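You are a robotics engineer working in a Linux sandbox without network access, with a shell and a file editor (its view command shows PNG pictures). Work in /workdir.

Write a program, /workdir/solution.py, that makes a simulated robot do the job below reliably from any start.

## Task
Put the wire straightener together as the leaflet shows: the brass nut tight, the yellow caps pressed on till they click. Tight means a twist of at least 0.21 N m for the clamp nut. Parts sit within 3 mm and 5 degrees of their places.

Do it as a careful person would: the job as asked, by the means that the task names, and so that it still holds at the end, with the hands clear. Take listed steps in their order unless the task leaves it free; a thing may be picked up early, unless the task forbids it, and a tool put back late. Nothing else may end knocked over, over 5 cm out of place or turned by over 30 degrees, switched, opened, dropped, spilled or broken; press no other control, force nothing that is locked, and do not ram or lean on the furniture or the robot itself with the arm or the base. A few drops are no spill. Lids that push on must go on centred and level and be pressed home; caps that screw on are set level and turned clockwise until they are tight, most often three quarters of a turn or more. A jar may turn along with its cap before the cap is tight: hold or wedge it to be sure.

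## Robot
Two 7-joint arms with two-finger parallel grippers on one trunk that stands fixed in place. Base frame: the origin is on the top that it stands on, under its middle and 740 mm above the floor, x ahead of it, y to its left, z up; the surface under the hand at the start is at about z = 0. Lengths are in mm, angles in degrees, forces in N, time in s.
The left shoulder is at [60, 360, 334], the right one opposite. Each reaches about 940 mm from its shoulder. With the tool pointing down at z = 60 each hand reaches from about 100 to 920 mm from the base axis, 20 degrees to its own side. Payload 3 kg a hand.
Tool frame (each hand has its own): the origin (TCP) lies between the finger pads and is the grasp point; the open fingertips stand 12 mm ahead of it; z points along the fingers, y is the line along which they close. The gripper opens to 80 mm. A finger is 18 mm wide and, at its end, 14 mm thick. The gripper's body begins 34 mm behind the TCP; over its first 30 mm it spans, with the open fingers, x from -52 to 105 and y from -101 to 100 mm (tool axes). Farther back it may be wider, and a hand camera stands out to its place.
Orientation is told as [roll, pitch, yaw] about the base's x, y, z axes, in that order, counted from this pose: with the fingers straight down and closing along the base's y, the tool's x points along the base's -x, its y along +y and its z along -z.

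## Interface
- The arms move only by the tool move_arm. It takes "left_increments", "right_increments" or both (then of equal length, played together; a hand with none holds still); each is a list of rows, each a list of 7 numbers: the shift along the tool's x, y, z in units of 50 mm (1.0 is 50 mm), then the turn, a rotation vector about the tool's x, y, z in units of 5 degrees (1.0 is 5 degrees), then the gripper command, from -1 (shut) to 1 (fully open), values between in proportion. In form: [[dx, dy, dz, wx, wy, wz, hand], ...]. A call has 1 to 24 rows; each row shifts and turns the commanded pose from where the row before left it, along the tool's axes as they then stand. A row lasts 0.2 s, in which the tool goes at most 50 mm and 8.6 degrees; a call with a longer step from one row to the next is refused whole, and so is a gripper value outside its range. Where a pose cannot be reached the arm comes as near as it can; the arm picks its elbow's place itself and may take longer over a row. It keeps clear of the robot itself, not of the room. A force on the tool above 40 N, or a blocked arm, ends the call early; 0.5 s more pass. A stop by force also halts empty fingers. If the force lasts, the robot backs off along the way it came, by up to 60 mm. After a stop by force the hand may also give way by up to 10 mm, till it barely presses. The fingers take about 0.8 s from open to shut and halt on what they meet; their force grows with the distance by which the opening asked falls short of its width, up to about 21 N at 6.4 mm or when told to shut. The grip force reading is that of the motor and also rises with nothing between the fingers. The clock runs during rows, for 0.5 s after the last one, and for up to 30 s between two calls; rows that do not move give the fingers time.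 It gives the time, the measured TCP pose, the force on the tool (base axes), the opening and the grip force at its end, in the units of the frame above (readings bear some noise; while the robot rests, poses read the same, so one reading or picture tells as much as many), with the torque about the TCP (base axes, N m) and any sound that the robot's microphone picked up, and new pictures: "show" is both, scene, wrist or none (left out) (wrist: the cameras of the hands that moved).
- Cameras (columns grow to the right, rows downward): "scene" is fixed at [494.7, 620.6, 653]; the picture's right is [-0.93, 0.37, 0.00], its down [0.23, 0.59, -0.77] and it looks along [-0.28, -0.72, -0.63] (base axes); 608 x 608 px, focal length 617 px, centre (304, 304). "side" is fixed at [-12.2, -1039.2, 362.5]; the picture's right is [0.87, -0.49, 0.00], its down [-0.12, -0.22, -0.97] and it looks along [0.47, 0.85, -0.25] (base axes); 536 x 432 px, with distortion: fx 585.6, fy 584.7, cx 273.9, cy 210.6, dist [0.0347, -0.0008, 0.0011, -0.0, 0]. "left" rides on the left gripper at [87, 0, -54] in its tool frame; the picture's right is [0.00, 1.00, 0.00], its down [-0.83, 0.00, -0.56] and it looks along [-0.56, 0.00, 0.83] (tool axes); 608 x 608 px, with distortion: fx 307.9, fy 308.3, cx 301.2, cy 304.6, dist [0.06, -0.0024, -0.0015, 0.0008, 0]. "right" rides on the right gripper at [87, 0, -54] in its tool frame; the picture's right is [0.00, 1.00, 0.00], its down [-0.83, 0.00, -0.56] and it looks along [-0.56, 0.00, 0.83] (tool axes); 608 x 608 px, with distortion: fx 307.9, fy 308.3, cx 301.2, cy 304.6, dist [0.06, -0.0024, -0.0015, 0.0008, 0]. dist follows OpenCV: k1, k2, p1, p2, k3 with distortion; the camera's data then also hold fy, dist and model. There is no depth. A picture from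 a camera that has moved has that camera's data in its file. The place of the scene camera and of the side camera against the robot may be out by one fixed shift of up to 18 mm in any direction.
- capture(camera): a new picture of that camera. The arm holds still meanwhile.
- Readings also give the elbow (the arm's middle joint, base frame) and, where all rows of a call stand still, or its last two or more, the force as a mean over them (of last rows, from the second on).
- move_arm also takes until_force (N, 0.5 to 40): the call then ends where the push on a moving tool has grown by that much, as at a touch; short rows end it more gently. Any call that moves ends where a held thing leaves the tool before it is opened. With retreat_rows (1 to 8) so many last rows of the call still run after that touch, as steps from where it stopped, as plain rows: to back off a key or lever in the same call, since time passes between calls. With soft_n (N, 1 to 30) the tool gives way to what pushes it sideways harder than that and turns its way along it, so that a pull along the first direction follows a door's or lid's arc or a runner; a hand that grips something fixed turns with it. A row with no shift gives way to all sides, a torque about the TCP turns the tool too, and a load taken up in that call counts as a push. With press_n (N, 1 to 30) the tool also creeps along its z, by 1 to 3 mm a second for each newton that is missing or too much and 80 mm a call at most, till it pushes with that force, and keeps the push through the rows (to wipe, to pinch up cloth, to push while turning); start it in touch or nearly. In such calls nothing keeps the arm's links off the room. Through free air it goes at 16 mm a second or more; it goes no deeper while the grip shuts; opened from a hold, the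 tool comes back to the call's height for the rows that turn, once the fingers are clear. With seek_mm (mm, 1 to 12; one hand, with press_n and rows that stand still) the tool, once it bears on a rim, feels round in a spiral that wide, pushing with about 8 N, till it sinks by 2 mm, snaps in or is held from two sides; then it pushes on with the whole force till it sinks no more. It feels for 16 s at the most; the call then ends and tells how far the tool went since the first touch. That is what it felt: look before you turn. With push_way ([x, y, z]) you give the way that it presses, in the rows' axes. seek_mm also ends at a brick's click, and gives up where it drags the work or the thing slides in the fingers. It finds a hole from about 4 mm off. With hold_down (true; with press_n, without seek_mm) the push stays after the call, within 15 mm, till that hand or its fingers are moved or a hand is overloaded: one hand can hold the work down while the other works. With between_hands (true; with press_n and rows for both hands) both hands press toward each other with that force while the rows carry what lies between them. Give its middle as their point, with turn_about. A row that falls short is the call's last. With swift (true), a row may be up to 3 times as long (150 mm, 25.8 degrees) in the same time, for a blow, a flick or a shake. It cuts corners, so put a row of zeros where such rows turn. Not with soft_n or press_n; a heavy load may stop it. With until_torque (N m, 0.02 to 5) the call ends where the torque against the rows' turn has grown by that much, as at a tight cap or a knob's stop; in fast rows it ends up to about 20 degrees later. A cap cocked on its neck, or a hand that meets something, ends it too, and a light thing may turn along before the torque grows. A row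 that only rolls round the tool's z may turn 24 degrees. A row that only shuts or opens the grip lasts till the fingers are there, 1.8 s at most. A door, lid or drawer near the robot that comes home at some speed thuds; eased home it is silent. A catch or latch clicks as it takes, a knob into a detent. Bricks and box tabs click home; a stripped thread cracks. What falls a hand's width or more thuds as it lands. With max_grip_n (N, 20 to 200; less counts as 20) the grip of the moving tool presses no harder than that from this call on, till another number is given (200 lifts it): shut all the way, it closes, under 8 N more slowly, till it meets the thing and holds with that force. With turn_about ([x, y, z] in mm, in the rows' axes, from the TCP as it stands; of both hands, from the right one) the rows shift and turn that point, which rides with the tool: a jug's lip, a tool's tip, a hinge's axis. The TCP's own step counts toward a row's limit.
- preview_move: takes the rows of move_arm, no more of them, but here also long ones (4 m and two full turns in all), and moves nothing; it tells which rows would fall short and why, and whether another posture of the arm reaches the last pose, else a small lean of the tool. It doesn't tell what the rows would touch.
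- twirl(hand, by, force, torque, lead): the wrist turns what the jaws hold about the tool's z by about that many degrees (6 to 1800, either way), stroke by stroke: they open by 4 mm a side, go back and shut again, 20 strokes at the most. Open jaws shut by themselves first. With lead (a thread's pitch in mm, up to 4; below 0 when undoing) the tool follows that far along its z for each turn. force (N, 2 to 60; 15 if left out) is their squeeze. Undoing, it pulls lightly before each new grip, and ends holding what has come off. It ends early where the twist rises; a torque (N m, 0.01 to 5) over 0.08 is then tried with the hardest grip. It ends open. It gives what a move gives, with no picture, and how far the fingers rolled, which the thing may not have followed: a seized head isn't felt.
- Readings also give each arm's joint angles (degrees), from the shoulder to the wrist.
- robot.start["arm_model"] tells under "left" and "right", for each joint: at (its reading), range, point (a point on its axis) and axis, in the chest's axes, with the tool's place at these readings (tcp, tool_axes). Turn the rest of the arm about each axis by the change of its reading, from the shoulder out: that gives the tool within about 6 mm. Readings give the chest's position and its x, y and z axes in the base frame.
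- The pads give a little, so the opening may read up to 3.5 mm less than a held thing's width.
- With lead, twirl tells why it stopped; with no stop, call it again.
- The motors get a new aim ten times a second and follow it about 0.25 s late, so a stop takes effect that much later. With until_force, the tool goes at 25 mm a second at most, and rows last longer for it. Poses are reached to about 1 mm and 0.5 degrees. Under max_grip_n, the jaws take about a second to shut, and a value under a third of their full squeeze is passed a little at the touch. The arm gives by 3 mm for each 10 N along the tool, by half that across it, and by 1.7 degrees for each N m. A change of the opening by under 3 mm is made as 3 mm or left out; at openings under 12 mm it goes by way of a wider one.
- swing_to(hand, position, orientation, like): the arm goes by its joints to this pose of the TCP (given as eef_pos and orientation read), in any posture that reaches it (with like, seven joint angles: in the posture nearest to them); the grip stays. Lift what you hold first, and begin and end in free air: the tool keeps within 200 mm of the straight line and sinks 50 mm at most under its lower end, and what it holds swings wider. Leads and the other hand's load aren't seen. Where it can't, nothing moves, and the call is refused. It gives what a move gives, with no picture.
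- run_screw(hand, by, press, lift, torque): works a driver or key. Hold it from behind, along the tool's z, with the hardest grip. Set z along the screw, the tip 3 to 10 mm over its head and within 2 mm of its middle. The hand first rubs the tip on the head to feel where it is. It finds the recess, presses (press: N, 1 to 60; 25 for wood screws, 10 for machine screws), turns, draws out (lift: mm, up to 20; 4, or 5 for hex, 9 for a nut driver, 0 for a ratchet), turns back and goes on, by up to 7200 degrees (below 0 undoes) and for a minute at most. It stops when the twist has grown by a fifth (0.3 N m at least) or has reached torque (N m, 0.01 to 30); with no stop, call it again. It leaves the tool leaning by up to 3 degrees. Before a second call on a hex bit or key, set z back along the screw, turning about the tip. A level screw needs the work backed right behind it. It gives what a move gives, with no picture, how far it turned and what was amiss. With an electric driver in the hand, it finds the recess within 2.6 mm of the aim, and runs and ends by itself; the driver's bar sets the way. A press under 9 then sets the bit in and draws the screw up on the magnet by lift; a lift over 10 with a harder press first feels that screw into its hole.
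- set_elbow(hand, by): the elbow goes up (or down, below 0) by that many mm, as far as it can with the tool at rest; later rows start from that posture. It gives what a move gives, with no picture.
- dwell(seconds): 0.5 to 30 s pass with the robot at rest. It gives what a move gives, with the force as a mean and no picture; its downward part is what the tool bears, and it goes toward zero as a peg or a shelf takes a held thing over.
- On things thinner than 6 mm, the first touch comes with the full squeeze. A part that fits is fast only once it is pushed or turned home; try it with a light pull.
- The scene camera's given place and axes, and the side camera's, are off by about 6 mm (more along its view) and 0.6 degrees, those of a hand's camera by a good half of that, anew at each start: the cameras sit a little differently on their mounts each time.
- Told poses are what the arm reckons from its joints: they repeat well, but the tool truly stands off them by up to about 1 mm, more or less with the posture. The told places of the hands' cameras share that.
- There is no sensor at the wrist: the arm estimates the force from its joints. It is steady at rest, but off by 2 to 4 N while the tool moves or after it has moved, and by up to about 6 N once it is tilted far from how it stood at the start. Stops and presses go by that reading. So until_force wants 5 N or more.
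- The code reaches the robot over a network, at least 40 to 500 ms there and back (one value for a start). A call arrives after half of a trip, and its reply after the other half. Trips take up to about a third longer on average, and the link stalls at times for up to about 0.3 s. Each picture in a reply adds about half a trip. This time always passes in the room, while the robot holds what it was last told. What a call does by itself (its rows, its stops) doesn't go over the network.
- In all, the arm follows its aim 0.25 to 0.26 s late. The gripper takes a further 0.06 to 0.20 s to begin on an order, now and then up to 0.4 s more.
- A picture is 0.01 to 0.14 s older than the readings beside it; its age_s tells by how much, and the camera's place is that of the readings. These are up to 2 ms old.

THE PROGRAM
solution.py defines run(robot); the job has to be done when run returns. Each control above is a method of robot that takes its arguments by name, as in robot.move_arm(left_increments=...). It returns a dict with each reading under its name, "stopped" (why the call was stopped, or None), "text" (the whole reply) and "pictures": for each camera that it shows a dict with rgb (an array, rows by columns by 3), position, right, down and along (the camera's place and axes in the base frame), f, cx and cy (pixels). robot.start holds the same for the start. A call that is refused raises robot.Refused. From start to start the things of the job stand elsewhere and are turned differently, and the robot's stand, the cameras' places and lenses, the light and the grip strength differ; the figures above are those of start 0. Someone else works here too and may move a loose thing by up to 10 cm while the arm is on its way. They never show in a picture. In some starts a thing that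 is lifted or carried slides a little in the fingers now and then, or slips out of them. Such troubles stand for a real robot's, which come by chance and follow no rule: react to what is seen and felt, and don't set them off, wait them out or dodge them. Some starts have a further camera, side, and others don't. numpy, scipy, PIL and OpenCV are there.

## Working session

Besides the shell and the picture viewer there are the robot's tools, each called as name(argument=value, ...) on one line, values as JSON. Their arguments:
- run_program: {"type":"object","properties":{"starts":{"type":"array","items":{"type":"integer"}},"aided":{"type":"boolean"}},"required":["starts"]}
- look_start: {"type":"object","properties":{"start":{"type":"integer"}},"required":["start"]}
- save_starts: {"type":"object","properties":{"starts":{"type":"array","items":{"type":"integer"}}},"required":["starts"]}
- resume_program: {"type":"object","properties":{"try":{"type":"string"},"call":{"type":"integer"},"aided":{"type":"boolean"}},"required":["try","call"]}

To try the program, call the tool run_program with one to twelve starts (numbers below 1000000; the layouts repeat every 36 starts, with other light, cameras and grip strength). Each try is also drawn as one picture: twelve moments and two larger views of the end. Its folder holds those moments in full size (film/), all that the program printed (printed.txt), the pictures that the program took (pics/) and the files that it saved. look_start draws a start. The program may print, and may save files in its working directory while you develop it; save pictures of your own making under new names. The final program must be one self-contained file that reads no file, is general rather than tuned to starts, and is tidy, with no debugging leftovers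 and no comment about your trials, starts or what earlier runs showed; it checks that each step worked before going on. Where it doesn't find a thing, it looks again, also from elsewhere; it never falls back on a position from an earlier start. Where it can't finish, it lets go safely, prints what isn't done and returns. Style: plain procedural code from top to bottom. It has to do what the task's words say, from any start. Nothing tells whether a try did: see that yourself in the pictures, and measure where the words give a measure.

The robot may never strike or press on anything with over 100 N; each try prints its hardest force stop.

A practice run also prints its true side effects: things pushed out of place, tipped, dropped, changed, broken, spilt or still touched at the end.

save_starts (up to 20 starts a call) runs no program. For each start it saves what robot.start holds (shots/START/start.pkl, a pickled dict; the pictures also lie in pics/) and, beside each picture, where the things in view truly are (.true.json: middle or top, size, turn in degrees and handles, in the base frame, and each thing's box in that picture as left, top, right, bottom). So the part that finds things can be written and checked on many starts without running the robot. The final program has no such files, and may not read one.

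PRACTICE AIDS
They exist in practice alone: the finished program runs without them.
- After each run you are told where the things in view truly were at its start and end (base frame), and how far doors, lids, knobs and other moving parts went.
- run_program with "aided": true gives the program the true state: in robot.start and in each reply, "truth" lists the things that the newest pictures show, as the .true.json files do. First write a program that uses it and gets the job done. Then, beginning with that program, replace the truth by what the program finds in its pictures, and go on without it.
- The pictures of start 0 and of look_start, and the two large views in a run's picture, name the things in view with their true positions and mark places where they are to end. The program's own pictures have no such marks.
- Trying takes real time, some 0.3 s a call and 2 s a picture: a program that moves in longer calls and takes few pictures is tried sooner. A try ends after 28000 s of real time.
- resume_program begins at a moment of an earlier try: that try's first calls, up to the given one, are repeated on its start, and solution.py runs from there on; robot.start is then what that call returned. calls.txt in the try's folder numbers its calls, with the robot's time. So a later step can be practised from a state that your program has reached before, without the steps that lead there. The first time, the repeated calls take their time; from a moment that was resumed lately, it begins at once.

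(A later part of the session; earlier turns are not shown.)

```bash
cd /workdir && ls && wc -l src/*.py && cat src/10_head.py src/20_arm.py
```

```text
__pycache__
dev
pics
runs
shots
solution.py
src
start0
  161 src/10_head.py
  359 src/20_arm.py
  235 src/30_see.py
  250 src/40_find.py
   92 src/50_survey.py
  200 src/60_plan.py
  304 src/70_handle.py
  141 src/90_run.py
 1742 total
"""Assembles the wire straightener in the leaflet's order.

Slide, clamp nut, three rollers on the plate, two on the slide, five caps, two wire guides.
Lengths are in mm and angles in degrees; a pose is a 4 x 4 matrix in the base frame.
"""
from types import SimpleNamespace

import cv2
import numpy as np
from scipy.ndimage import map_coordinates
from scipy.optimize import least_squares
from scipy.spatial.distance import cdist
from scipy.spatial.transform import Rotation

HANDS = ("left", "right")
OTHER = {"left": "right", "right": "left"}
SIDE = {"left": 1.0, "right": -1.0}

# The plate's frame lies on the table under its middle, y along it, x toward the slide's pins.
PLATE_TOP = 16.0
PLATE_STUDS = [(-31.5, y) for y in (-64.0, 0.0, 64.0)]
SLIDE_STUDS = [(4.5, y) for y in (-32.0, 32.0)]
PINS = [(37.5, y) for y in (-42.0, 0.0, 42.0)]
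SOCKETS = [(-13.5, y) for y in (-118.0, 118.0)]
BOLTS = [(x, y) for x in (-48.5, 48.5) for y in (-135.4, 135.4)]

# A part's frame lies in the middle of its underside.
HEIGHT = {"slide": 37.0, "nut": 36.0, "roller": 16.0, "cap": 15.0, "guide": 34.0}
COUNT = {"slide": 1, "nut": 1, "roller": 5, "cap": 5, "guide": 2}
ROUND = ("nut", "roller", "cap")

# How a part can lie: its turn about its own axis, and how far its top has then tipped toward +x.
UPRIGHT, UPTURNED = (0, 0), (0, 180)
FALLEN = {"slide": [], "nut": [(0, 78), UPTURNED], "roller": [(0, 90)], "cap": [(0, 90), UPTURNED],
          "guide": [(0, 90), (90, 90), UPTURNED]}

# The leaflet's steps: each part's seat in the plate's frame as x, y, z and yaw.
STEPS = ([("slide", (21.5, 0.0, PLATE_TOP, 0.0)), ("nut", (37.5, 0.0, 28.0, 0.0))]
         + [("roller", (x, y, 28.0, 0.0)) for x, y in PLATE_STUDS + SLIDE_STUDS]
         + [("cap", (x, y, 44.0, 0.0)) for x, y in PLATE_STUDS + SLIDE_STUDS]
         + [("guide", (x, y, PLATE_TOP, 90.0)) for x, y in SOCKETS])

LEAFLET_HALF_WIDTH, LEAFLET_DEPTH, LEAFLET_HEIGHT, LEAFLET_RUN = 210.0, 193.0, 265.0, 135.0

S = SimpleNamespace()


# ---------------------------------------------------------------- poses

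def frame(x=0.0, y=0.0, z=0.0, yaw=0.0, pitch=0.0, roll=0.0):
    pose = np.eye(4)
    pose[:3, :3] = Rotation.from_euler("xyz", [roll, pitch, yaw], degrees=True).as_matrix()
    pose[:3, 3] = x, y, z
    return pose


DOWN = frame(pitch=180)


def nudge(step):
    """The pose made of a shift and a rotation vector."""
    pose = np.eye(4)
    pose[:3, :3] = Rotation.from_rotvec(step[3:], degrees=True).as_matrix()
    pose[:3, 3] = step[:3]
    return pose


def step_between(a, b):
    """Shift and rotation vector that lead from a to b, in the axes of a."""
    d = np.linalg.inv(a) @ b
    return np.r_[d[:3, 3], Rotation.from_matrix(d[:3, :3]).as_rotvec(degrees=True)]


def apply(pose, points):
    return points @ pose[:3, :3].T + pose[:3, 3]


def raised(pose, by):
    return frame(z=by) @ pose


def yaw_of(pose):
    return np.degrees(np.arctan2(-pose[0, 1], pose[1, 1]))


def wrap(angle, period=360.0):
    return (angle + period / 2) % period - period / 2


def apart(a, b):
    return np.linalg.norm(a[:2, 3] - b[:2, 3])


def ring(x, y, z, radius, n=32):
    a = np.linspace(0, 2 * np.pi, n, endpoint=False)
    return np.c_[x + radius * np.cos(a), y + radius * np.sin(a), np.full(n, z)]


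def grid(*axes):
    return np.stack(np.meshgrid(*axes, indexing="ij"), -1).reshape(-1, len(axes)).astype(float)


def lathed(*rings, at=(0, 0)):
    return np.vstack([ring(*at, z, radius, 48) for z, radius in rings])


# ---------------------------------------------------------------- parts

SOLID = {"slide": grid([-29, 29], [-56, 56], [0, 12]), "nut": lathed((0, 11.25), (20, 15.6), (36, 15.6)),
         "roller": lathed((0, 20), (16, 20)), "cap": lathed((0, 11), (15, 11)), "guide": grid([-8, 8], [-14, 14], [0, 34])}


def new_part(kind, pose, lie=UPRIGHT):
    """A part whose pose is a level frame under its middle."""
    return SimpleNamespace(kind=kind, pose=pose, lie=lie, score=0.0)


def is_fallen(part):
    return part.lie in FALLEN[part.kind]


def is_stray(part):
    """Whether a part lies askew, as it does on or against something else."""
    return part.lie != UPRIGHT and not is_fallen(part)


def own_frame(part):
    """The part's own frame as seen from its pose."""
    turn = frame(pitch=part.lie[1]) @ frame(yaw=part.lie[0])
    corners = apply(turn, SOLID[part.kind])
    low, high = corners.min(0), corners.max(0)
    return frame(*-(low + high)[:2] / 2, -low[2]) @ turn


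def solid_of(part):
    return apply(own_frame(part), SOLID[part.kind])


def on_its_side(lie):
    return lie not in (UPRIGHT, UPTURNED)


def turns_of(part):
    """The turns about the vertical after which a part looks the same."""
    if is_stray(part):
        return (0, 180)
    if part.kind == "slide" or on_its_side(part.lie):
        return (0,)
    return range(0, 360, 15) if part.kind in ROUND else (0, 180)


def turned_toward(part, pose, target):
    """Of the poses in which a part looks as it does in this one, that which is turned most like the target."""
    return pose @ frame(yaw=min(turns_of(part), key=lambda t: abs(wrap(yaw_of(pose) + t - yaw_of(target)))))


def alike(a, b):
    """Whether two parts are of one kind and lie in the same way."""
    turn = wrap(yaw_of(turned_toward(a, a.pose, b.pose)) - yaw_of(b.pose))
    return a.kind == b.kind and a.lie == b.lie and abs(turn) < 45


# ---------------------------------------------------------------- kinematics

def forward(hand, q):
    """Tool poses, joint points and joint axes for rows of joint angles."""
    model = S.model[hand]
    angle = np.radians(np.atleast_2d(q) - model["at"])
    turn = np.tile(np.eye(3), (len(angle), 1, 1))
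    shift = np.tile(S.chest, (len(angle), 1))
    points, axes = [], []
    for j, (point, axis) in enumerate(zip(model["point"], model["axis"])):
        points.append(turn @ point + shift)
        axes.append(turn @ axis)
        k = np.cross(np.eye(3), axis / np.linalg.norm(axis))
        a = angle[:, j, None, None]
        turn = turn @ (np.eye(3) + np.sin(a) * k + (1 - np.cos(a)) * (k @ k))
        shift = points[-1] - turn @ point
    tool = np.tile(np.eye(4), (len(angle), 1, 1))
    tool[:, :3, :3] = turn @ model["tool_axes"].T
    tool[:, :3, 3] = turn @ model["tcp"] + shift
    return tool, np.stack(points, 1), np.stack(axes, 1)


def inverse(hand, q, goal, rounds=25, spare=4.0):
    """Moves each row of joint angles to the goal by least motion; tells which rows got there."""
    low, high = S.model[hand]["range"].T + [[spare], [-spare]]
    q = np.clip(np.atleast_2d(q), low, high)
    for _ in range(rounds + 1):
        tool, points, axes = forward(hand, q)
        turn = goal[..., :3, :3] @ tool[:, :3, :3].transpose(0, 2, 1)
        error = np.c_[(goal[..., :3, 3] - tool[:, :3, 3]) / 300, Rotation.from_matrix(turn).as_rotvec()]
        there = np.abs(error).max(1) < 1e-3
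        if there.all():
            break
        columns = np.concatenate([np.cross(axes, tool[:, None, :3, 3] - points) / 300, axes], 2)
        for _ in range(2):
            square = columns.transpose(0, 2, 1) @ columns + 2e-4 * np.eye(6)
            step = np.degrees(columns @ np.linalg.solve(square, error[..., None]))[..., 0]
            stuck = ((q <= low) & (step < 0)) | ((q >= high) & (step > 0))
            columns = columns * ~stuck[..., None]
        q = np.clip(q + step / np.maximum(1, np.abs(step).max(1, keepdims=True) / 20), low, high)
    return q, there


def awkwardness(hand, q):
    """Grows near the joints' ends and with a swung elbow or a flipped wrist."""
    low, high = S.model[hand]["range"].T
    cramped = np.maximum(0, 22 - np.minimum(q - low, high - q))
    swung = np.abs(np.sin(np.radians(q[:, 1])) * np.sin(np.radians(q[:, 2])))
    return (cramped ** 2).sum(1) / 10 + 40 * swung + 0.05 * np.abs(q[:, 2]) + 0.15 * np.abs(q[:, 4])


def postures(hand, goal):
    """Distinct joint angles that put the tool at the goal, the easiest first."""
    x, y = goal[:2, 3] - S.model[hand]["point"][0][:2]
    bearing = -SIDE[hand] * np.degrees(np.arctan2(y, x))
    seeds = [[0, 10, 0, 130, 0, 55], [0, 50, 0, 70, 0, 60]]
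    for s in (1, -1):
        seeds += [[0, 20, 10 * s, 157, 145 * s, -8], [-20 * s, 20, 35 * s, 158, 145 * s, -15],
                  [0, 20, 12 * s, 160, 100 * s, -5], [-35 * s, 35, 45 * s, 130, -25 * s, 50],
                  [-55 * s, 55, 65 * s, 150, -60 * s, 45]]
    q = np.c_[seeds, np.zeros(len(seeds))]
    q[:, 6] = wrap(bearing + SIDE[hand] * yaw_of(goal) - q[:, 4] + 45) - 45
    q[:, 0] += bearing
    q, there = inverse(hand, q, goal)
    q = q[there]
    kept = []
    for row in q[np.argsort(awkwardness(hand, q))]:
        if all(np.abs(row - k).max() > 12 for k in kept):
            kept.append(row)
    return kept


# ---------------------------------------------------------------- clearance

def hand_balls(opening):
    """The hand as balls (x, y, z, radius) in the tool frame."""
    half = opening / 2
    balls = [grid([-14, 0, 14], np.linspace(-95, 95, 18), [-44], [8]),
             grid([0], np.linspace(-80, 80, 7), [-64, -95], [24]),
             grid([-44], [-9, 9], [-58, -76], [10]), grid([-52], [-16, 16], [-50, -83], [3]),
             grid([0], [0], [-125, -165, -205, -250], [47]),
             [[0, -66, -138, 30], [65, 0, -79, 9], [48, 0, -87, 9]]]
    for s in (1, -1):
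        balls += [grid([-6, 0, 6], [s * (half + 3), s * (half + 11)], [9, 2, -6], [3]),
                  grid([-4, 4], [s * (half + 14)], [-17], [7]), grid([-4, 4], [s * (half + 19)], [-29], [7]),
                  [[92, 11 * s, -60, 8], [100, 11 * s, -72, 8], [83, 11 * s, -66, 8]]]
    return np.vstack(balls)


def link_balls(points, axes):
    """Balls round the shoulder and upper arm, and round the elbow, forearm and wrist."""
    def ball(centre, radius):
        return np.c_[centre, np.full(len(centre), radius)]

    shoulder, elbow, wrist = points[:, 1], points[:, 3], points[:, 4]
    upper = [ball(shoulder + k * axes[:, 1], 62) for k in (-70, 0, 70)]
    upper += [ball(shoulder + t * (points[:, 2] - shoulder), 66) for t in (0.25, 0.5, 0.75)]
    back = axes[:, 4] * np.sign(((elbow - wrist) * axes[:, 4]).sum(1, keepdims=True))
    lower = [ball(elbow + k * axes[:, 3], 62) for k in (-52, 52)]
    lower += [ball(wrist + k * back, 60) for k in (310, 250, 200)]
    lower += [ball(wrist + k * back + aside * axes[:, 5], radius)
              for k, aside, radius in ((140, 55, 48), (75, 78, 44), (0, 78, 52), (0, 8, 52))]
    return np.stack(upper, 1), np.stack(lower, 1)


def block(pose, x, y, half_x, half_y, radius, top):
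    """An upright solid on the table: a rectangle widened by a radius."""
    return np.r_[apply(pose, np.array([x, y, 0.0]))[:2], yaw_of(pose), half_x, half_y, radius, pose[2, 3] + top]


def part_blocks(part):
    pose = part.pose
    if part.kind == "slide" and part.lie == UPRIGHT:
        return [block(pose, 0, 0, 29, 56, 0, 12)] + [block(pose, -17, y, 0, 0, 5, 37) for y in (-32, 32)]
    half_x, half_y, top = solid_of(part).max(0)
    if len(turns_of(part)) > 2:
        return [block(pose, 0, 0, 0, 0, half_x, top)]
    return [block(pose, 0, 0, half_x, half_y, 0, top)]


def obstacles(but=None):
    """Everything low that stands on the table."""
    blocks = [block(np.eye(4), 0, 0, 0, 0, 50, 60), block(np.eye(4), -25, 0, 90, 22, 3, 110)]
    if S.plate is not None:
        blocks += [block(S.plate, 0, 0, 62.5, 150, 0, PLATE_TOP)]
        blocks += [block(S.plate, x, y, 0, 0, r, top) for x, y in PLATE_STUDS for r, top in ((5, 53), (10, 28))]
        blocks += [block(S.plate, x, y, 0, 0, 4, 40) for x, y in PINS]
        blocks += [block(S.plate, x, y, 19.5, 13.5, 0, 28) for x, y in SOCKETS]
        blocks += [block(S.plate, x, y, 0, 0, 8, 22) for x, y in BOLTS]
    for part in S.loose + S.fitted:
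        if part is not but:
            blocks += part_blocks(part)
    return np.array(blocks)


def beside(points, solid):
    """How far points lie outside a block's ground plan."""
    x, y, yaw, half_x, half_y, radius, _ = solid
    local = np.abs((points[..., :2] - [x, y]) @ frame(yaw=yaw)[:2, :2]) - [half_x, half_y]
    return np.linalg.norm(np.maximum(local, 0), axis=-1) - radius


def gap_to_blocks(balls, blocks):
    gap = np.inf
    balls = balls[balls[:, 2] - balls[:, 3] < blocks[:, 6].max() + 30]
    for solid in blocks:
        near = balls[np.linalg.norm(balls[:, :2] - solid[:2], axis=1) - balls[:, 3] < solid[3:6].sum() + 30]
        if len(near):
            outside = np.hypot(np.maximum(beside(near, solid), 0), np.maximum(near[:, 2] - solid[6], 0))
            gap = min(gap, (outside - near[:, 3]).min())
    return gap


def gap_to_leaflet(balls):
    """Until the leaflet is found, all that is lower than its top counts as taken."""
    if S.leaflet is None:
        return (balls[:, 2] - balls[:, 3] - LEAFLET_HEIGHT)[balls[:, 0] + balls[:, 3] > 380].min(initial=np.inf)
    x, y, z = apply(np.linalg.inv(S.leaflet), balls[:, :3]).T
    before = (z * LEAFLET_RUN - x * LEAFLET_HEIGHT) / np.hypot(LEAFLET_RUN, LEAFLET_HEIGHT)
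    profile = np.max([before, z - LEAFLET_HEIGHT, x - LEAFLET_DEPTH], 0)
    outside = np.hypot(np.maximum(profile, 0), np.maximum(np.abs(y) - LEAFLET_HALF_WIDTH, 0))
    return (outside - balls[:, 3]).min()


def gap_to_trunk(balls):
    """To the zones that the robot keeps free round the feet of its arms and its mast."""
    feet = [block(np.eye(4), *S.model[h]["point"][0][:2], 0, 0, radius, top)
            for h in HANDS for radius, top in ((103, 190), (90, 330))]
    mast = np.hypot(balls[:, 0] + 0.11 * np.maximum(balls[:, 2] - 60, 0), balls[:, 1]) - 28 - balls[:, 3]
    return min(gap_to_blocks(balls, np.array(feet)), mast.min())


def place_balls(tools, balls):
    """The balls as they stand at each of the tool's poses."""
    centres = balls[:, :3] @ tools[:, :3, :3].transpose(0, 2, 1) + tools[:, None, :3, 3]
    return np.dstack([centres, np.tile(balls[:, 3], (len(tools), 1))])


def gap_between(a, b):
    """The least distance between two sets of balls, posture by posture."""
    return (np.linalg.norm(a[:, :, None, :3] - b[:, None, :, :3], axis=3) - a[:, :, None, 3] - b[:, None, :, 3]).min()


def arm_gaps(hand, q, balls, blocks, other):
    """How far an arm at rows of joint angles keeps from the things, the robot's own zones and the table."""
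    tools, points, axes = forward(hand, q)
    upper, lower = link_balls(points, axes)
    bulk = place_balls(tools, balls[balls[:, 3] > 7.5])
    low = np.hstack([lower, place_balls(tools, balls)]).reshape(-1, 4)
    mine, theirs = np.hstack([upper, lower, bulk]).reshape(-1, 4), whole_arm(OTHER[hand], other)
    between = (cdist(mine[:, :3], theirs[:, :3]) - mine[:, 3:] - theirs[:, 3]).min()
    things = min(gap_to_blocks(low, blocks), gap_to_leaflet(low) - 5)
    robot = min(gap_to_trunk(low), between - 20, gap_between(bulk, upper) - 17, gap_between(lower[:, 5:], upper) - 10)
    return np.array([things, robot, (low[:, 2] - low[:, 3]).min()])


def whole_arm(hand, q):
    tools, points, axes = forward(hand, q)
    balls = hand_balls(80)
    return np.hstack([*link_balls(points, axes), place_balls(tools, balls[balls[:, 3] > 8])])[0]


# ---------------------------------------------------------------- moving

PARKED = np.array([10.0, -45, 0, 115, 0, 110, -20])
ROW_UNITS = np.array([50, 50, 50, 5, 5, 5])
FREE_AIR = np.array([8.0, 0.0, 68.0])


def joints(hand):
    return np.array(S.reading[hand + "_joint angles"], float)


def tool_pose(hand):
    roll, pitch, yaw = S.reading[hand + "_orientation"]
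    return frame(*S.reading[hand + "_eef_pos"], yaw, pitch, roll) @ DOWN


def width(hand):
    return S.reading[hand + "_gripper_width"]


def note_reply(reply):
    """Keeps a reply's readings and any click; returns why the call was stopped, if it was."""
    S.reading = reply
    S.clicked |= any(line.startswith("heard") and ("snap" in line or "click" in line)
                     for line in reply["text"].splitlines())
    if reply['stopped'] or 'heard' in reply['text']: print('      !', (reply['stopped'] or '')[:110], [l for l in reply['text'].splitlines() if l.startswith('heard')]) #D
    return reply["stopped"]


def rows_for(hand, goal, stride):
    step = step_between(tool_pose(hand), goal)
    n = int(max(1, np.ceil(np.linalg.norm(step[:3]) / stride), np.ceil(np.linalg.norm(step[3:]) / 6)))
    turns = [Rotation.from_rotvec(step[3:] * i / n, degrees=True) for i in range(n)]
    return [np.r_[t.inv().apply(step[:3]), step[3:]] / n / ROW_UNITS for t in turns]


def increments(hand, rows):
    """Rows of shifts and turns as the robot takes them, with the present grip."""
    return {hand + "_increments": [[float(v) for v in row] + [float(S.opening[hand] / 40 - 1)] for row in rows]}


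def play(hand, rows, **options):
    """Runs rows of shifts and turns; returns why they stopped early, if so."""
    for i in range(0, len(rows), 24):
        if note_reply(S.robot.move_arm(**increments(hand, rows[i:i + 24]), **options)):
            break
    return S.reading["stopped"]


def move(hand, goal, stride=20.0, **options):
    """Goes straight to a pose. A plain move that ends short, as one does after a push, is taken up again."""
    stopped = play(hand, rows_for(hand, goal, stride), **options)
    if not stopped and not options and np.linalg.norm(step_between(tool_pose(hand), goal)[:3]) > 2:
        stopped = play(hand, rows_for(hand, goal, stride))
    return stopped


def set_jaws(hand, opening):
    if opening != S.opening[hand]:
        S.opening[hand] = opening
        play(hand, np.zeros((2, 6)))


def press(hand, force, rows=8, **options):
    return play(hand, np.zeros((rows, 6)), press_n=force, **options)


def subdivided(path, stride):
    """The postures after the first along a path, no farther apart than the stride."""
    legs = [np.linspace(a, b, int(np.abs(b - a).max() / stride) + 2)[1:] for a, b in zip(path, path[1:])]
    return np.vstack(legs)


def stopover(hand, q, spread):
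    """A posture near q, higher and shifted at random."""
    shift = frame(*S.random.normal(0, 110 * spread, 2), 25 + 200 * spread * S.random.random())
    goal = shift @ forward(hand, q)[0][0]
    return inverse(hand, q + S.random.normal(0, 14 * spread, 7), goal, rounds=4, spare=10)[0][0]


def shunned(hand, q):
    """Whether one of these postures is near one that the arm could not get to."""
    return any(h == hand and (np.abs(np.atleast_2d(q) - failed).max(1) < 10).any() for h, failed in S.shunned)


def find_route(hand, start, end, balls, tries=250):
    """Clear waypoints between two postures: direct if possible, else by stopovers."""
    blocks, other = obstacles(), joints(OTHER[hand])
    wanted = np.minimum(FREE_AIR, arm_gaps(hand, np.array([start, end]), balls, blocks, other) - 0.5)
    for attempt in range(tries):
        shares = [[], [0.5], [0.0, 1.0]][attempt] if attempt < 3 else np.sort(S.random.random(attempt % 2 + 1))
        stops = [stopover(hand, start + share * (end - start), min(1, attempt / 40)) for share in shares]
        corners = [start, *stops, end]
        route = subdivided(corners, 30)
        if not shunned(hand, route[:-1]) and all((arm_gaps(hand, path, balls, blocks, other) >= wanted).all()
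                                                 for path in (route, subdivided(corners, 1.5))):
            return route
    return None


def swing(hand, q):
    """Goes to a posture nearby: by the joints or, where that is refused, by the tool's poses on the same way."""
    tools = forward(hand, np.linspace(joints(hand), q, 25)[1:])[0]
    angles = Rotation.from_matrix((tools[-1] @ DOWN)[:3, :3]).as_euler("xyz", degrees=True)
    try:
        note_reply(S.robot.swing_to(hand=hand, position=tools[-1, :3, 3].tolist(), orientation=angles.tolist(),
                                    like=q.tolist()))
    except S.robot.Refused:
        rows = [step_between(a, b) / ROW_UNITS for a, b in zip([tool_pose(hand), *tools], tools)]
        if "every row is in reach" not in S.robot.preview_move(**increments(hand, rows))["text"]:
            return False
        play(hand, rows)
    return not S.reading["stopped"] and np.abs(step_between(tool_pose(hand), tools[-1])).max() < 4


def follow(hand, route, balls):
    """Goes along a route, by a new way where the arm has drifted into another posture; returns where it got stuck."""
    for waypoint in route:
        drifted = np.abs(joints(hand) - waypoint).max() > 45
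        if drifted: print('    drifted', joints(hand).round(), waypoint.round()) #D
        legs = find_route(hand, joints(hand), waypoint, balls) if drifted else [waypoint]
        if legs is None or not all(swing(hand, leg) for leg in legs):
            return waypoint
    return None


def travel(hand, q):
    """Takes the arm, with what it holds, to a posture by a clear route."""
    balls = np.vstack([hand_balls(width(hand))] + [load_of(part) for part in S.held if part.hand == hand])
    for _ in range(3):
        if np.abs(joints(hand) - q).max() < 1:
            return True
        route = find_route(hand, joints(hand), q, balls)
        failed = q if route is None else follow(hand, route, balls)
        if failed is None or not all(map(holding, S.held)):
            return failed is None
        print('    way barred', route is None, failed.round()) #D
        S.shunned.append((hand, failed))
        if shunned(hand, q):
            break
    return False


def park(hand):
    return np.abs(joints(hand) - PARKED).max() < 8 or travel(hand, PARKED)


def go_to(hand, goal):
    """Takes the empty hand to a pose in free air by an easy posture, with the other arm out of the way."""
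    balls, blocks = hand_balls(width(hand)), obstacles()
    for q in postures(hand, goal)[:3]:
        if awkwardness(hand, q[None])[0] < 45 and (arm_gaps(hand, q, balls, blocks, PARKED) >= FREE_AIR).all():
            park(OTHER[hand])
            if travel(hand, q):
                return True
    return False
```

```bash
cd /workdir && cat src/70_handle.py
```

```text
# ---------------------------------------------------------------- taking and putting down

def refute(part):
    """Gives up a belief about a part, so that the next search doesn't come to the same one."""
    S.refuted.append(part)
    forget(part)


def relocate(view, part):
    """Measures a loose part anew; tells whether it still lies about where and how it did."""
    before = new_part(part.kind, part.pose, part.lie)
    take_stock(view)
    if not alike(before, part) or all(p is not part for p in S.loose):
        return False
    view.screens = obstacles(part)
    shape = shape_of(view, before, before.pose)
    starts = before.pose, turned_toward(part, part.pose, before.pose)
    part.pose, share = starts[1], 1.0
    if len(find_edges(view, shape, before.pose, 1)[0]) >= 15:
        doubt = [3, 3, 0.4, 0, 0, 3 * (len(turns_of(part)) <= 2)]
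        part.pose, share = max((fit(view, shape, start, doubt, [12, 7, 4, 2]) for start in starts), key=lambda f: f[1])
        print('    relocate', part.kind, part.lie, round(share, 2), step_between(before.pose, part.pose).round(1)[[0, 1, 2, 5]]) #D
    if share < (0.45 if part.lie == UPRIGHT else 0.35):
        refute(part)
        return False
    return True


def load_of(part):
    """A held part as balls in the tool frame."""
    solid = solid_of(part)
    spans = [np.linspace(a + 6, b - 6, 2 + int((b - a) / 20)) for a, b in zip(solid.min(0), solid.max(0))]
    balls = grid(*spans, [7])
    return np.c_[apply(np.linalg.inv(part.grip), balls[:, :3]), balls[:, 3]]


def holding(part):
    return abs(width(part.hand) - part.width) < 4


def reach_for(plan):
    """Brings the open fingers round the plan's part by eye; tells whether they got there."""
    hand, part, way = plan.hand, plan.part, plan.take
    for back in (28, 0):
        if not is_stray(part) and not relocate(look(hand), part):
            print('    not as thought', part.kind, part.lie) #D
            return False
        line = np.array([part.pose @ frame(yaw=way.turn) @ plan.grip.pose @ frame(z=-h) for h in (back, 0, 14, 28)])
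        if hand_room(line, way.opening, obstacles(part)) < -1:
            print('    no room') #D
            return False
        stopped = move(hand, line[0], 15, until_force=12)
        if stopped or np.linalg.norm(step_between(tool_pose(hand), line[0])[:3]) > 3.5:
            print('    fell short', step_between(tool_pose(hand), line[0]).round(1)) #D
            S.shunned.append((hand, way.q))
            S.wariness += 0 if stopped else 3
            if stopped and part.lie != UPRIGHT:
                refute(part)
            return False
    return True


def take(plan):
    """Picks the plan's part up; tells whether it is in the hand."""
    hand, part, way = plan.hand, plan.part, plan.take
    park(OTHER[hand])
    set_jaws(hand, way.opening)
    if not travel(hand, way.q):
        return False
    hover = tool_pose(hand)
    if reach_for(plan):
        set_jaws(hand, 0)
        print('    grip', width(hand), S.reading[hand + '_grip_force']) #D
        part.hand, part.grip, part.width = hand, frame(yaw=way.turn) @ plan.grip.pose, width(hand)
        forget(part)
        least, most = (plan.grip.width - 5, plan.grip.width + 2) if plan.seat else (6, plan.grip.width + 8)
        if least < part.width < most:
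            S.held = [part]
        else:
            set_jaws(hand, way.opening)
    move(hand, hover)
    return bool(S.held) and holding(part)


def in_hand(view, part):
    """Measures how a held part sits in the fingers: sunk between them or, failing that, also shifted or tipped."""
    loose = [2, 0.7, 1, 0.1, 1.5, 1.0 * (part.kind == "slide")]
    sliding = loose if part.kind == "slide" else [0, 0.7, 1.5, 0, 0, 0]
    trials = [(sunk, 0, sliding, 0) for sunk in (0, 3, 6, 9)]
    trials += [(sunk, tipped, loose, 0.2) for tipped in (0, 7, -7, 16, -16, 26, -26) for sunk in (0, 4)]
    best, pose = 0.35, view.tool @ np.linalg.inv(part.grip)
    for sunk, tipped, doubt, handicap in trials:
        start = view.tool @ frame(z=sunk, pitch=tipped) @ np.linalg.inv(part.grip)
        fitted, share = fit(view, shape_of(view, part, start), start, doubt, [8, 5, 3, 2], part.grip)
        if share - handicap > best + 0.05:
            best, pose = share - handicap, fitted
        if best > 0.7:
            break
    print('    in hand', round(best, 2), step_between(np.eye(4), np.linalg.inv(view.tool) @ pose @ part.grip).round(1), width(view.hand)) #D
    part.grip = np.linalg.inv(pose) @ view.tool


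def let_go(part):
    """Opens the jaws a little and backs the hand out of reach of everything."""
    hand = part.hand
    set_jaws(hand, min(80, part.width + 7))
    S.held = []
    tool = tool_pose(hand)
    move(hand, tool @ frame(z=min(-30, (tool[2, 3] - CARRY_HEIGHT - 12) / -tool[2, 2])))


def put_down(part, way):
    """Sets a held part down on the table; tells whether it got there."""
    hand = part.hand
    if not travel(hand, way.q):
        return False
    if not is_stray(part):
        in_hand(look(hand), part)
    goal = way.line[0]
    low = apply(goal @ np.linalg.inv(part.grip), solid_of(part))[:, 2].min()
    if not move(hand, raised(goal, 8 - low), 15, until_force=12):
        move(hand, raised(goal, -12 - low), 2.5, until_force=6)
    if not holding(part):
        return False
    print('    put', (tool_pose(hand)[2, 3] - goal[2, 3]).round(1), low.round(1)) #D
    let_go(part)
    return True


def set_aside(part):
    """Gets rid of a held part on a free place; tells whether that worked."""
    for _ in range(3):
        way = holding(part) and way_to_spot(part.hand, part, new_grip(part.grip, part.width, (0,)))
        if way and put_down(part, way):
            return True
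    return False


# ---------------------------------------------------------------- fitting parts

# How far above its seat a part first meets the plate's fittings, and how far above it comes to rest.
ENTRY = {"slide": 25.0, "nut": 12.0, "roller": 25.0, "cap": 9.0, "guide": 12.0}
REST = {"slide": 0.0, "nut": 8.0, "roller": 0.0, "cap": 1.8, "guide": 0.0}
PITCH = 1.25


def plate_in(view):
    """The plate's pose as this picture shows it, with the parts that are on it."""
    into_plate = np.linalg.inv(S.plate)
    shape = SHAPES["plate"] + [(apply(into_plate @ part.pose, corners), colour, least)
                               for part in S.fitted for corners, colour, least in shape_of(view, part, part.pose)]
    pose, share = fit(view, shape, S.plate, [1.5, 1.5, 1, 0.15, 0.15, 0.3], [6, 3, 2])
    print('    plate', round(share, 2), step_between(S.plate, pose).round(1)) #D
    return pose


def height_over(hand, goal):
    return tool_pose(hand)[2, 3] - goal[2, 3]


def lower_onto(part, seat):
    """Lines the held part up with its seat by eye and lowers it; tells whether it went on."""
    hand, kind = part.hand, part.kind
    for first in (True, False):
        view = look(hand)
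        if first:
            in_hand(view, part)
        cover(view, view.hidden, apply(view.tool @ np.linalg.inv(part.grip), solid_of(part)), 4)
        goal = plate_in(view) @ seat @ part.grip
        if move(hand, raised(goal, ENTRY[kind] + 5), 12, until_force=15) or not holding(part):
            return False
    move(hand, raised(goal, REST[kind] + 2), 4, until_force=12)
    press(hand, 8, 6)
    print('    rest', step_between(goal, tool_pose(hand)).round(1)[:3], S.reading[hand + '_wrist_force']) #D
    if holding(part) and height_over(hand, goal) > REST[kind] + 2:
        press(hand, 10, seek_mm=4)
        print('    seek', step_between(goal, tool_pose(hand)).round(1)[:3], S.reading[hand + '_wrist_force']) #D
    return holding(part) and height_over(hand, goal) < REST[kind] + 2


def height_seen(hand, kind, seat, guess):
    """How far above its seat a picture shows a part, if it clearly does, and the seat's pose in that picture."""
    view = look(hand)
    seat = plate_in(view) @ seat
    view.screens = obstacles()
    shape = shape_of(view, new_part(kind, seat), seat)
    pose, share = fit(view, shape, raised(seat, guess), [0.3, 0.3, 4, 0, 0, 0], [10, 6, 4, 2])
    print('    seen', kind, round(share, 2), step_between(seat, pose).round(1)[:3]) #D
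    return (step_between(seat, pose)[2] if share > 0.4 else None), seat


def push_home(hand, kind, seat, force):
    """Presses on a part's top with the fingertips; tells how far above its seat it then stands."""
    top = frame(-17, 0, 12) if kind == "slide" else frame(z=HEIGHT[kind])
    touch = frame(*(seat @ top)[:3, 3], yaw_of(tool_pose(hand))) @ frame(z=12) @ DOWN
    move(hand, raised(touch, 25))
    set_jaws(hand, 16 if kind == "roller" else 0)
    move(hand, raised(touch, 5), 5, until_force=12)
    press(hand, 8, 6)
    if height_over(hand, touch) > -4:
        press(hand, min(force, 30))
        if force > 30:
            play(hand, [[0, 0, 0.02, 0, 0, 0]] * 6)
    height = height_over(hand, touch)
    print('    pushed', kind, force, round(height, 1), S.reading[hand + '_wrist_force']) #D
    move(hand, raised(touch, 25))
    set_jaws(hand, 45)
    return height


def turn_wrist(hand, by, stride):
    """Rolls the tool clockwise about its own axis."""
    n = max(1, int(np.ceil(abs(by) / stride)))
    play(hand, [[0, 0, 0, 0, 0, by / n / ROW_UNITS[5]]] * n)


def straddle(hand, over):
    """Turns the wrist back and centres the open fingers round the nut, from above if they have strayed."""
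    strayed = apart(tool_pose(hand), over) > 4
    if strayed:
        move(hand, raised(tool_pose(hand), 22))
    set_jaws(hand, 40)
    turn_wrist(hand, wrap(yaw_of(tool_pose(hand)) - yaw_of(over) + 120) - 120, 12)
    if strayed:
        move(hand, raised(over, 22))
    move(hand, over, 5)


def pull_up(hand, over, height):
    """Turns the nut on past its seat with the hardest grip.

    The fingers slip at about 0.01 N m for each newton of grip, and at nearly twice that in a quick twist, which a
    weak grip needs. No torque stop is set, for the wrist swings back after one and would ease the nut again.
    """
    strokes = [(120, 8)] * int(3 * (height + 0.5) / PITCH + 2) + [(48, 24)] * 3
    for by, stride in strokes:
        set_jaws(hand, 0)
        turn_wrist(hand, by, stride if S.reading[hand + "_grip_force"] < 33 else 8)
        print('    stroke', by, S.reading[hand + '_grip_force'], S.reading[hand + '_torque'][2], width(hand)) #D
        straddle(hand, over)


def tighten(part, seat):
    """Runs the nut down its thread and pulls it up, till it is seen to stand on the slide after that."""
    hand, yaw = part.hand, yaw_of(tool_pose(part.hand))
    height, over = REST["nut"], None
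    for _ in range(8):
        low, stopped = height < 1.6, None
        if low:
            pull_up(hand, over, max(height, 0))
            height = 0
        else:
            by = min(1800, 360 * (height - 0.5) / PITCH)
            stopped = note_reply(S.robot.twirl(hand=hand, by=by, force=15, torque=0.35, lead=PITCH))
            S.opening[hand] = width(hand)
            height -= PITCH * abs(S.reading["fingers rolled"]) / 360
            print('    twirl', S.reading['fingers rolled'], S.reading['strokes']) #D
        seen, place = height_seen(hand, "nut", seat, height)
        height = height if seen is None else seen
        if low and height < 1:
            return
        over = frame(*raised(place, height + 31)[:3, 3], yaw) @ DOWN
        straddle(hand, over)
        if stopped and "torque asked" in stopped and height > 1.6:
            note_reply(S.robot.twirl(hand=hand, by=-360, force=15, lead=-PITCH))


def bring_to_seat(part, seat, way):
    """Sets a held part on its seat; tells whether it got there."""
    hand = part.hand
    if not travel(hand, way.q):
        return False
    hover = tool_pose(hand)
    turned = turned_toward(part, seat, np.linalg.inv(S.plate) @ hover @ np.linalg.inv(part.grip))
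    S.clicked = False
    for _ in range(3):
        if lower_onto(part, turned):
            return True
        move(hand, hover, 10)
        if not holding(part):
            break
    return False


def make_fast(part, seat):
    """Screws or presses a part home as its kind needs and lets go of it; tells whether it then sits right."""
    hand, kind = part.hand, part.kind
    if kind == "nut":
        tighten(part, seat)
    if kind == "cap":
        press(hand, 30)
        print('    pressed', S.reading[hand + '_wrist_force']) #D
    let_go(part)
    forces, allowed = ((30, 40, 40, 15), 2.0) if kind == "cap" else ((15,), 1.2)
    for force in forces:
        height, place = height_seen(hand, kind, seat, 0)
        if height is not None and abs(height) < allowed and (S.clicked or kind != "cap"):
            break
        height = push_home(hand, kind, place, force)
        if height < -4:
            break
    return abs(height) < 2.3 and (S.clicked or kind != "cap")
```

```bash
cd /workdir && cat src/90_run.py
```

```text
# ---------------------------------------------------------------- the job

def all_found():
    return not any(map(missing, COUNT))


def look_round(hand, place, least=0):
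    """Takes stock round a place: from so many sides nearby, or from higher up till no part is missing."""
    views = []
    for wrist, tilt in ((-45, 0), (45, 0), (-135, 0), (-135, 30), (-45, 30), (45, 30)):
        for eye in (hand, OTHER[hand]):
            wanted = len(views) < least if least else not all_found()
            view = wanted and look_at(eye, place, 150 if least else 250, wrist, tilt)
            if view:
                hand = eye
                take_stock(view)
                views.append(view)
                break
    print('    looked round', len(views), {k: missing(k) for k in COUNT if missing(k)}) #D
    return views


def note_stray(views):
    """Measures a missing part that these pictures show askew or on the plate, from all sides."""
    for kind in filter(missing, COUNT):
        part = find_stray(views, kind, (40, -640, -6), (680, 640, 80), 6, 0.8)
        if part:
            print('    suspect', kind, part.pose[:3, 3].round(), round(part.score * len(views), 1)) #D
            nearby, middle = look_round(views[-1].hand, part.pose, 6), part.pose[:3, 3]
            part = missing(kind) and find_stray(nearby, kind, middle - 90, middle + 90, 2.5, 0.25 * len(nearby))
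        if part:
            S.loose.append(part)
            print('    stray', kind, part.pose[:3, 3].round(), round(yaw_of(part.pose)), np.round(part.lie), round(part.score, 2)) #D


def find_again(hand):
    """Looks for what has been moved or has fallen, and at each such part from two sides."""
    known, view = list(S.loose), look(hand)
    take_stock(view)
    views = [view] + look_round(hand, view.tool)
    for part in [p for p in S.loose if all(p is not k for k in known)]:
        views += look_round(hand, part.pose, 2)
        print('    found', part.kind, part.lie, part.pose[:3, 3].round(), round(yaw_of(part.pose)), round(part.score, 2)) #D
    note_stray(views)
    S.refuted = []


def search(kind):
    """Looks all over the table and the plate for a part of this kind."""
    views = []
    for hand in HANDS:
        views += sweep(hand, SWEEP + WIDER_SWEEP, lambda: not missing(kind))
    if missing(kind):
        note_stray(views + look_round(HANDS[0], S.plate))


def empty_hand(part):
    """Frees the hand after a mishap; what is still in it is put on a free place or, failing that, set down below."""
    hand = part.hand
    play(hand, np.zeros((4, 6)))
    part.width = max(width(hand), 10)
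    if not set_aside(part):
        if holding(part):
            _mark('trouble') #D
            move(hand, raised(tool_pose(hand), 12 - tool_pose(hand)[2, 3]), 4, until_force=6)
        print('  LOST', part.kind, tool_pose(hand)[:3, 3].round(), width(hand)) #D
        let_go(part)
        set_jaws(hand, 60)
        _mark('lost%d' % sum('LOST' in l for l in _TXT)) #D


def install(kind, seat):
    """Fits a part of this kind on its seat, moving or turning it first where that is needed; tells whether it did."""
    S.shunned, S.wariness = [], 2.0
    for attempt in range(14):
        S.whim = min(15.0 * attempt, 60.0)
        if not any(part.kind == kind for part in S.loose):
            search(kind)
        if not any(part.kind == kind for part in S.loose):
            _mark('notfound') #D
            return False
        plan = make_plan(kind, seat)
        if plan is None:
            print('  no plan') #D
            _mark('noplan') #D
            if S.wariness <= -2:
                return False
            S.shunned, S.wariness = [], -2.0
            continue
        hand, part = plan.hand, plan.part
        print('  plan', part.kind, 'stray' if is_stray(part) else part.lie, hand, round(plan.cost), part.pose[:3, 3].round(), 'lean', round(np.degrees(np.arccos(min(1, -plan.grip.pose[2, 2])))), 'w', round(plan.grip.width), round(plan.take.opening), 'z', round(plan.take.line[0][2, 3]), '' if plan.seat else plan.put.line[0][:2, 3].round()) #D
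        if take(plan):
            if not plan.seat:
                put_down(part, plan.put)
            elif bring_to_seat(part, seat, plan.put) and make_fast(part, seat):
                S.fitted.append(new_part(kind, S.plate @ seat))
                return True
        if S.held:
            empty_hand(part)
        S.loose = [p for p in S.loose if not is_stray(p)]
        if not all_found():
            find_again(hand)
    return False


def begin(robot):
    S.robot, S.reading = robot, robot.start
    S.model = {h: {k: np.array(v) for k, v in robot.start["arm_model"][h].items()} for h in HANDS}
    S.chest = np.array(robot.start["chest position"], float)
    S.opening = {h: 80.0 for h in HANDS}
    S.mount = {h: told_mount(h) for h in HANDS}
    S.tint = {}
    S.random, S.whim, S.wariness = np.random.default_rng(0), 0.0, 2.0
    S.plate = S.leaflet = None
    S.loose, S.held, S.fitted = [], [], []
    S.clicked, S.shunned, S.refuted = False, [], []


def assemble():
    """Goes through the leaflet's steps; returns what is amiss, if anything."""
    while len(S.fitted) < len(STEPS):
        kind, seat = STEPS[len(S.fitted)]
        _mark('step%d' % len(S.fitted)) #D
        if not install(kind, frame(*seat)):
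            return f"the {kind} could not be fitted; {len(STEPS) - len(S.fitted)} parts are not in place"
    return None


def run(robot):
    begin(robot)
    try:
        trouble = survey() or assemble()
    except robot.Refused as refusal:
        trouble = f"a call was refused ({refusal}); {len(STEPS) - len(S.fitted)} parts are not in place"
        for part in S.held:
            empty_hand(part)
    for hand in HANDS:
        park(hand)
    print(f"Not done: {trouble}." if trouble else "The wire straightener is assembled.")
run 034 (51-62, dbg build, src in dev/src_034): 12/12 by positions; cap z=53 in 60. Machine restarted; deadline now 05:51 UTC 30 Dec
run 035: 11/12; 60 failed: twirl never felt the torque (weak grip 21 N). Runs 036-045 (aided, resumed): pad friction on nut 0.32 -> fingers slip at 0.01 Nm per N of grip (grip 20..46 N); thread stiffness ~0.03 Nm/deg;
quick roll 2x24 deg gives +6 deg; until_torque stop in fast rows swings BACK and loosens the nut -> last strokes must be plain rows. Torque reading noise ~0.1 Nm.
```

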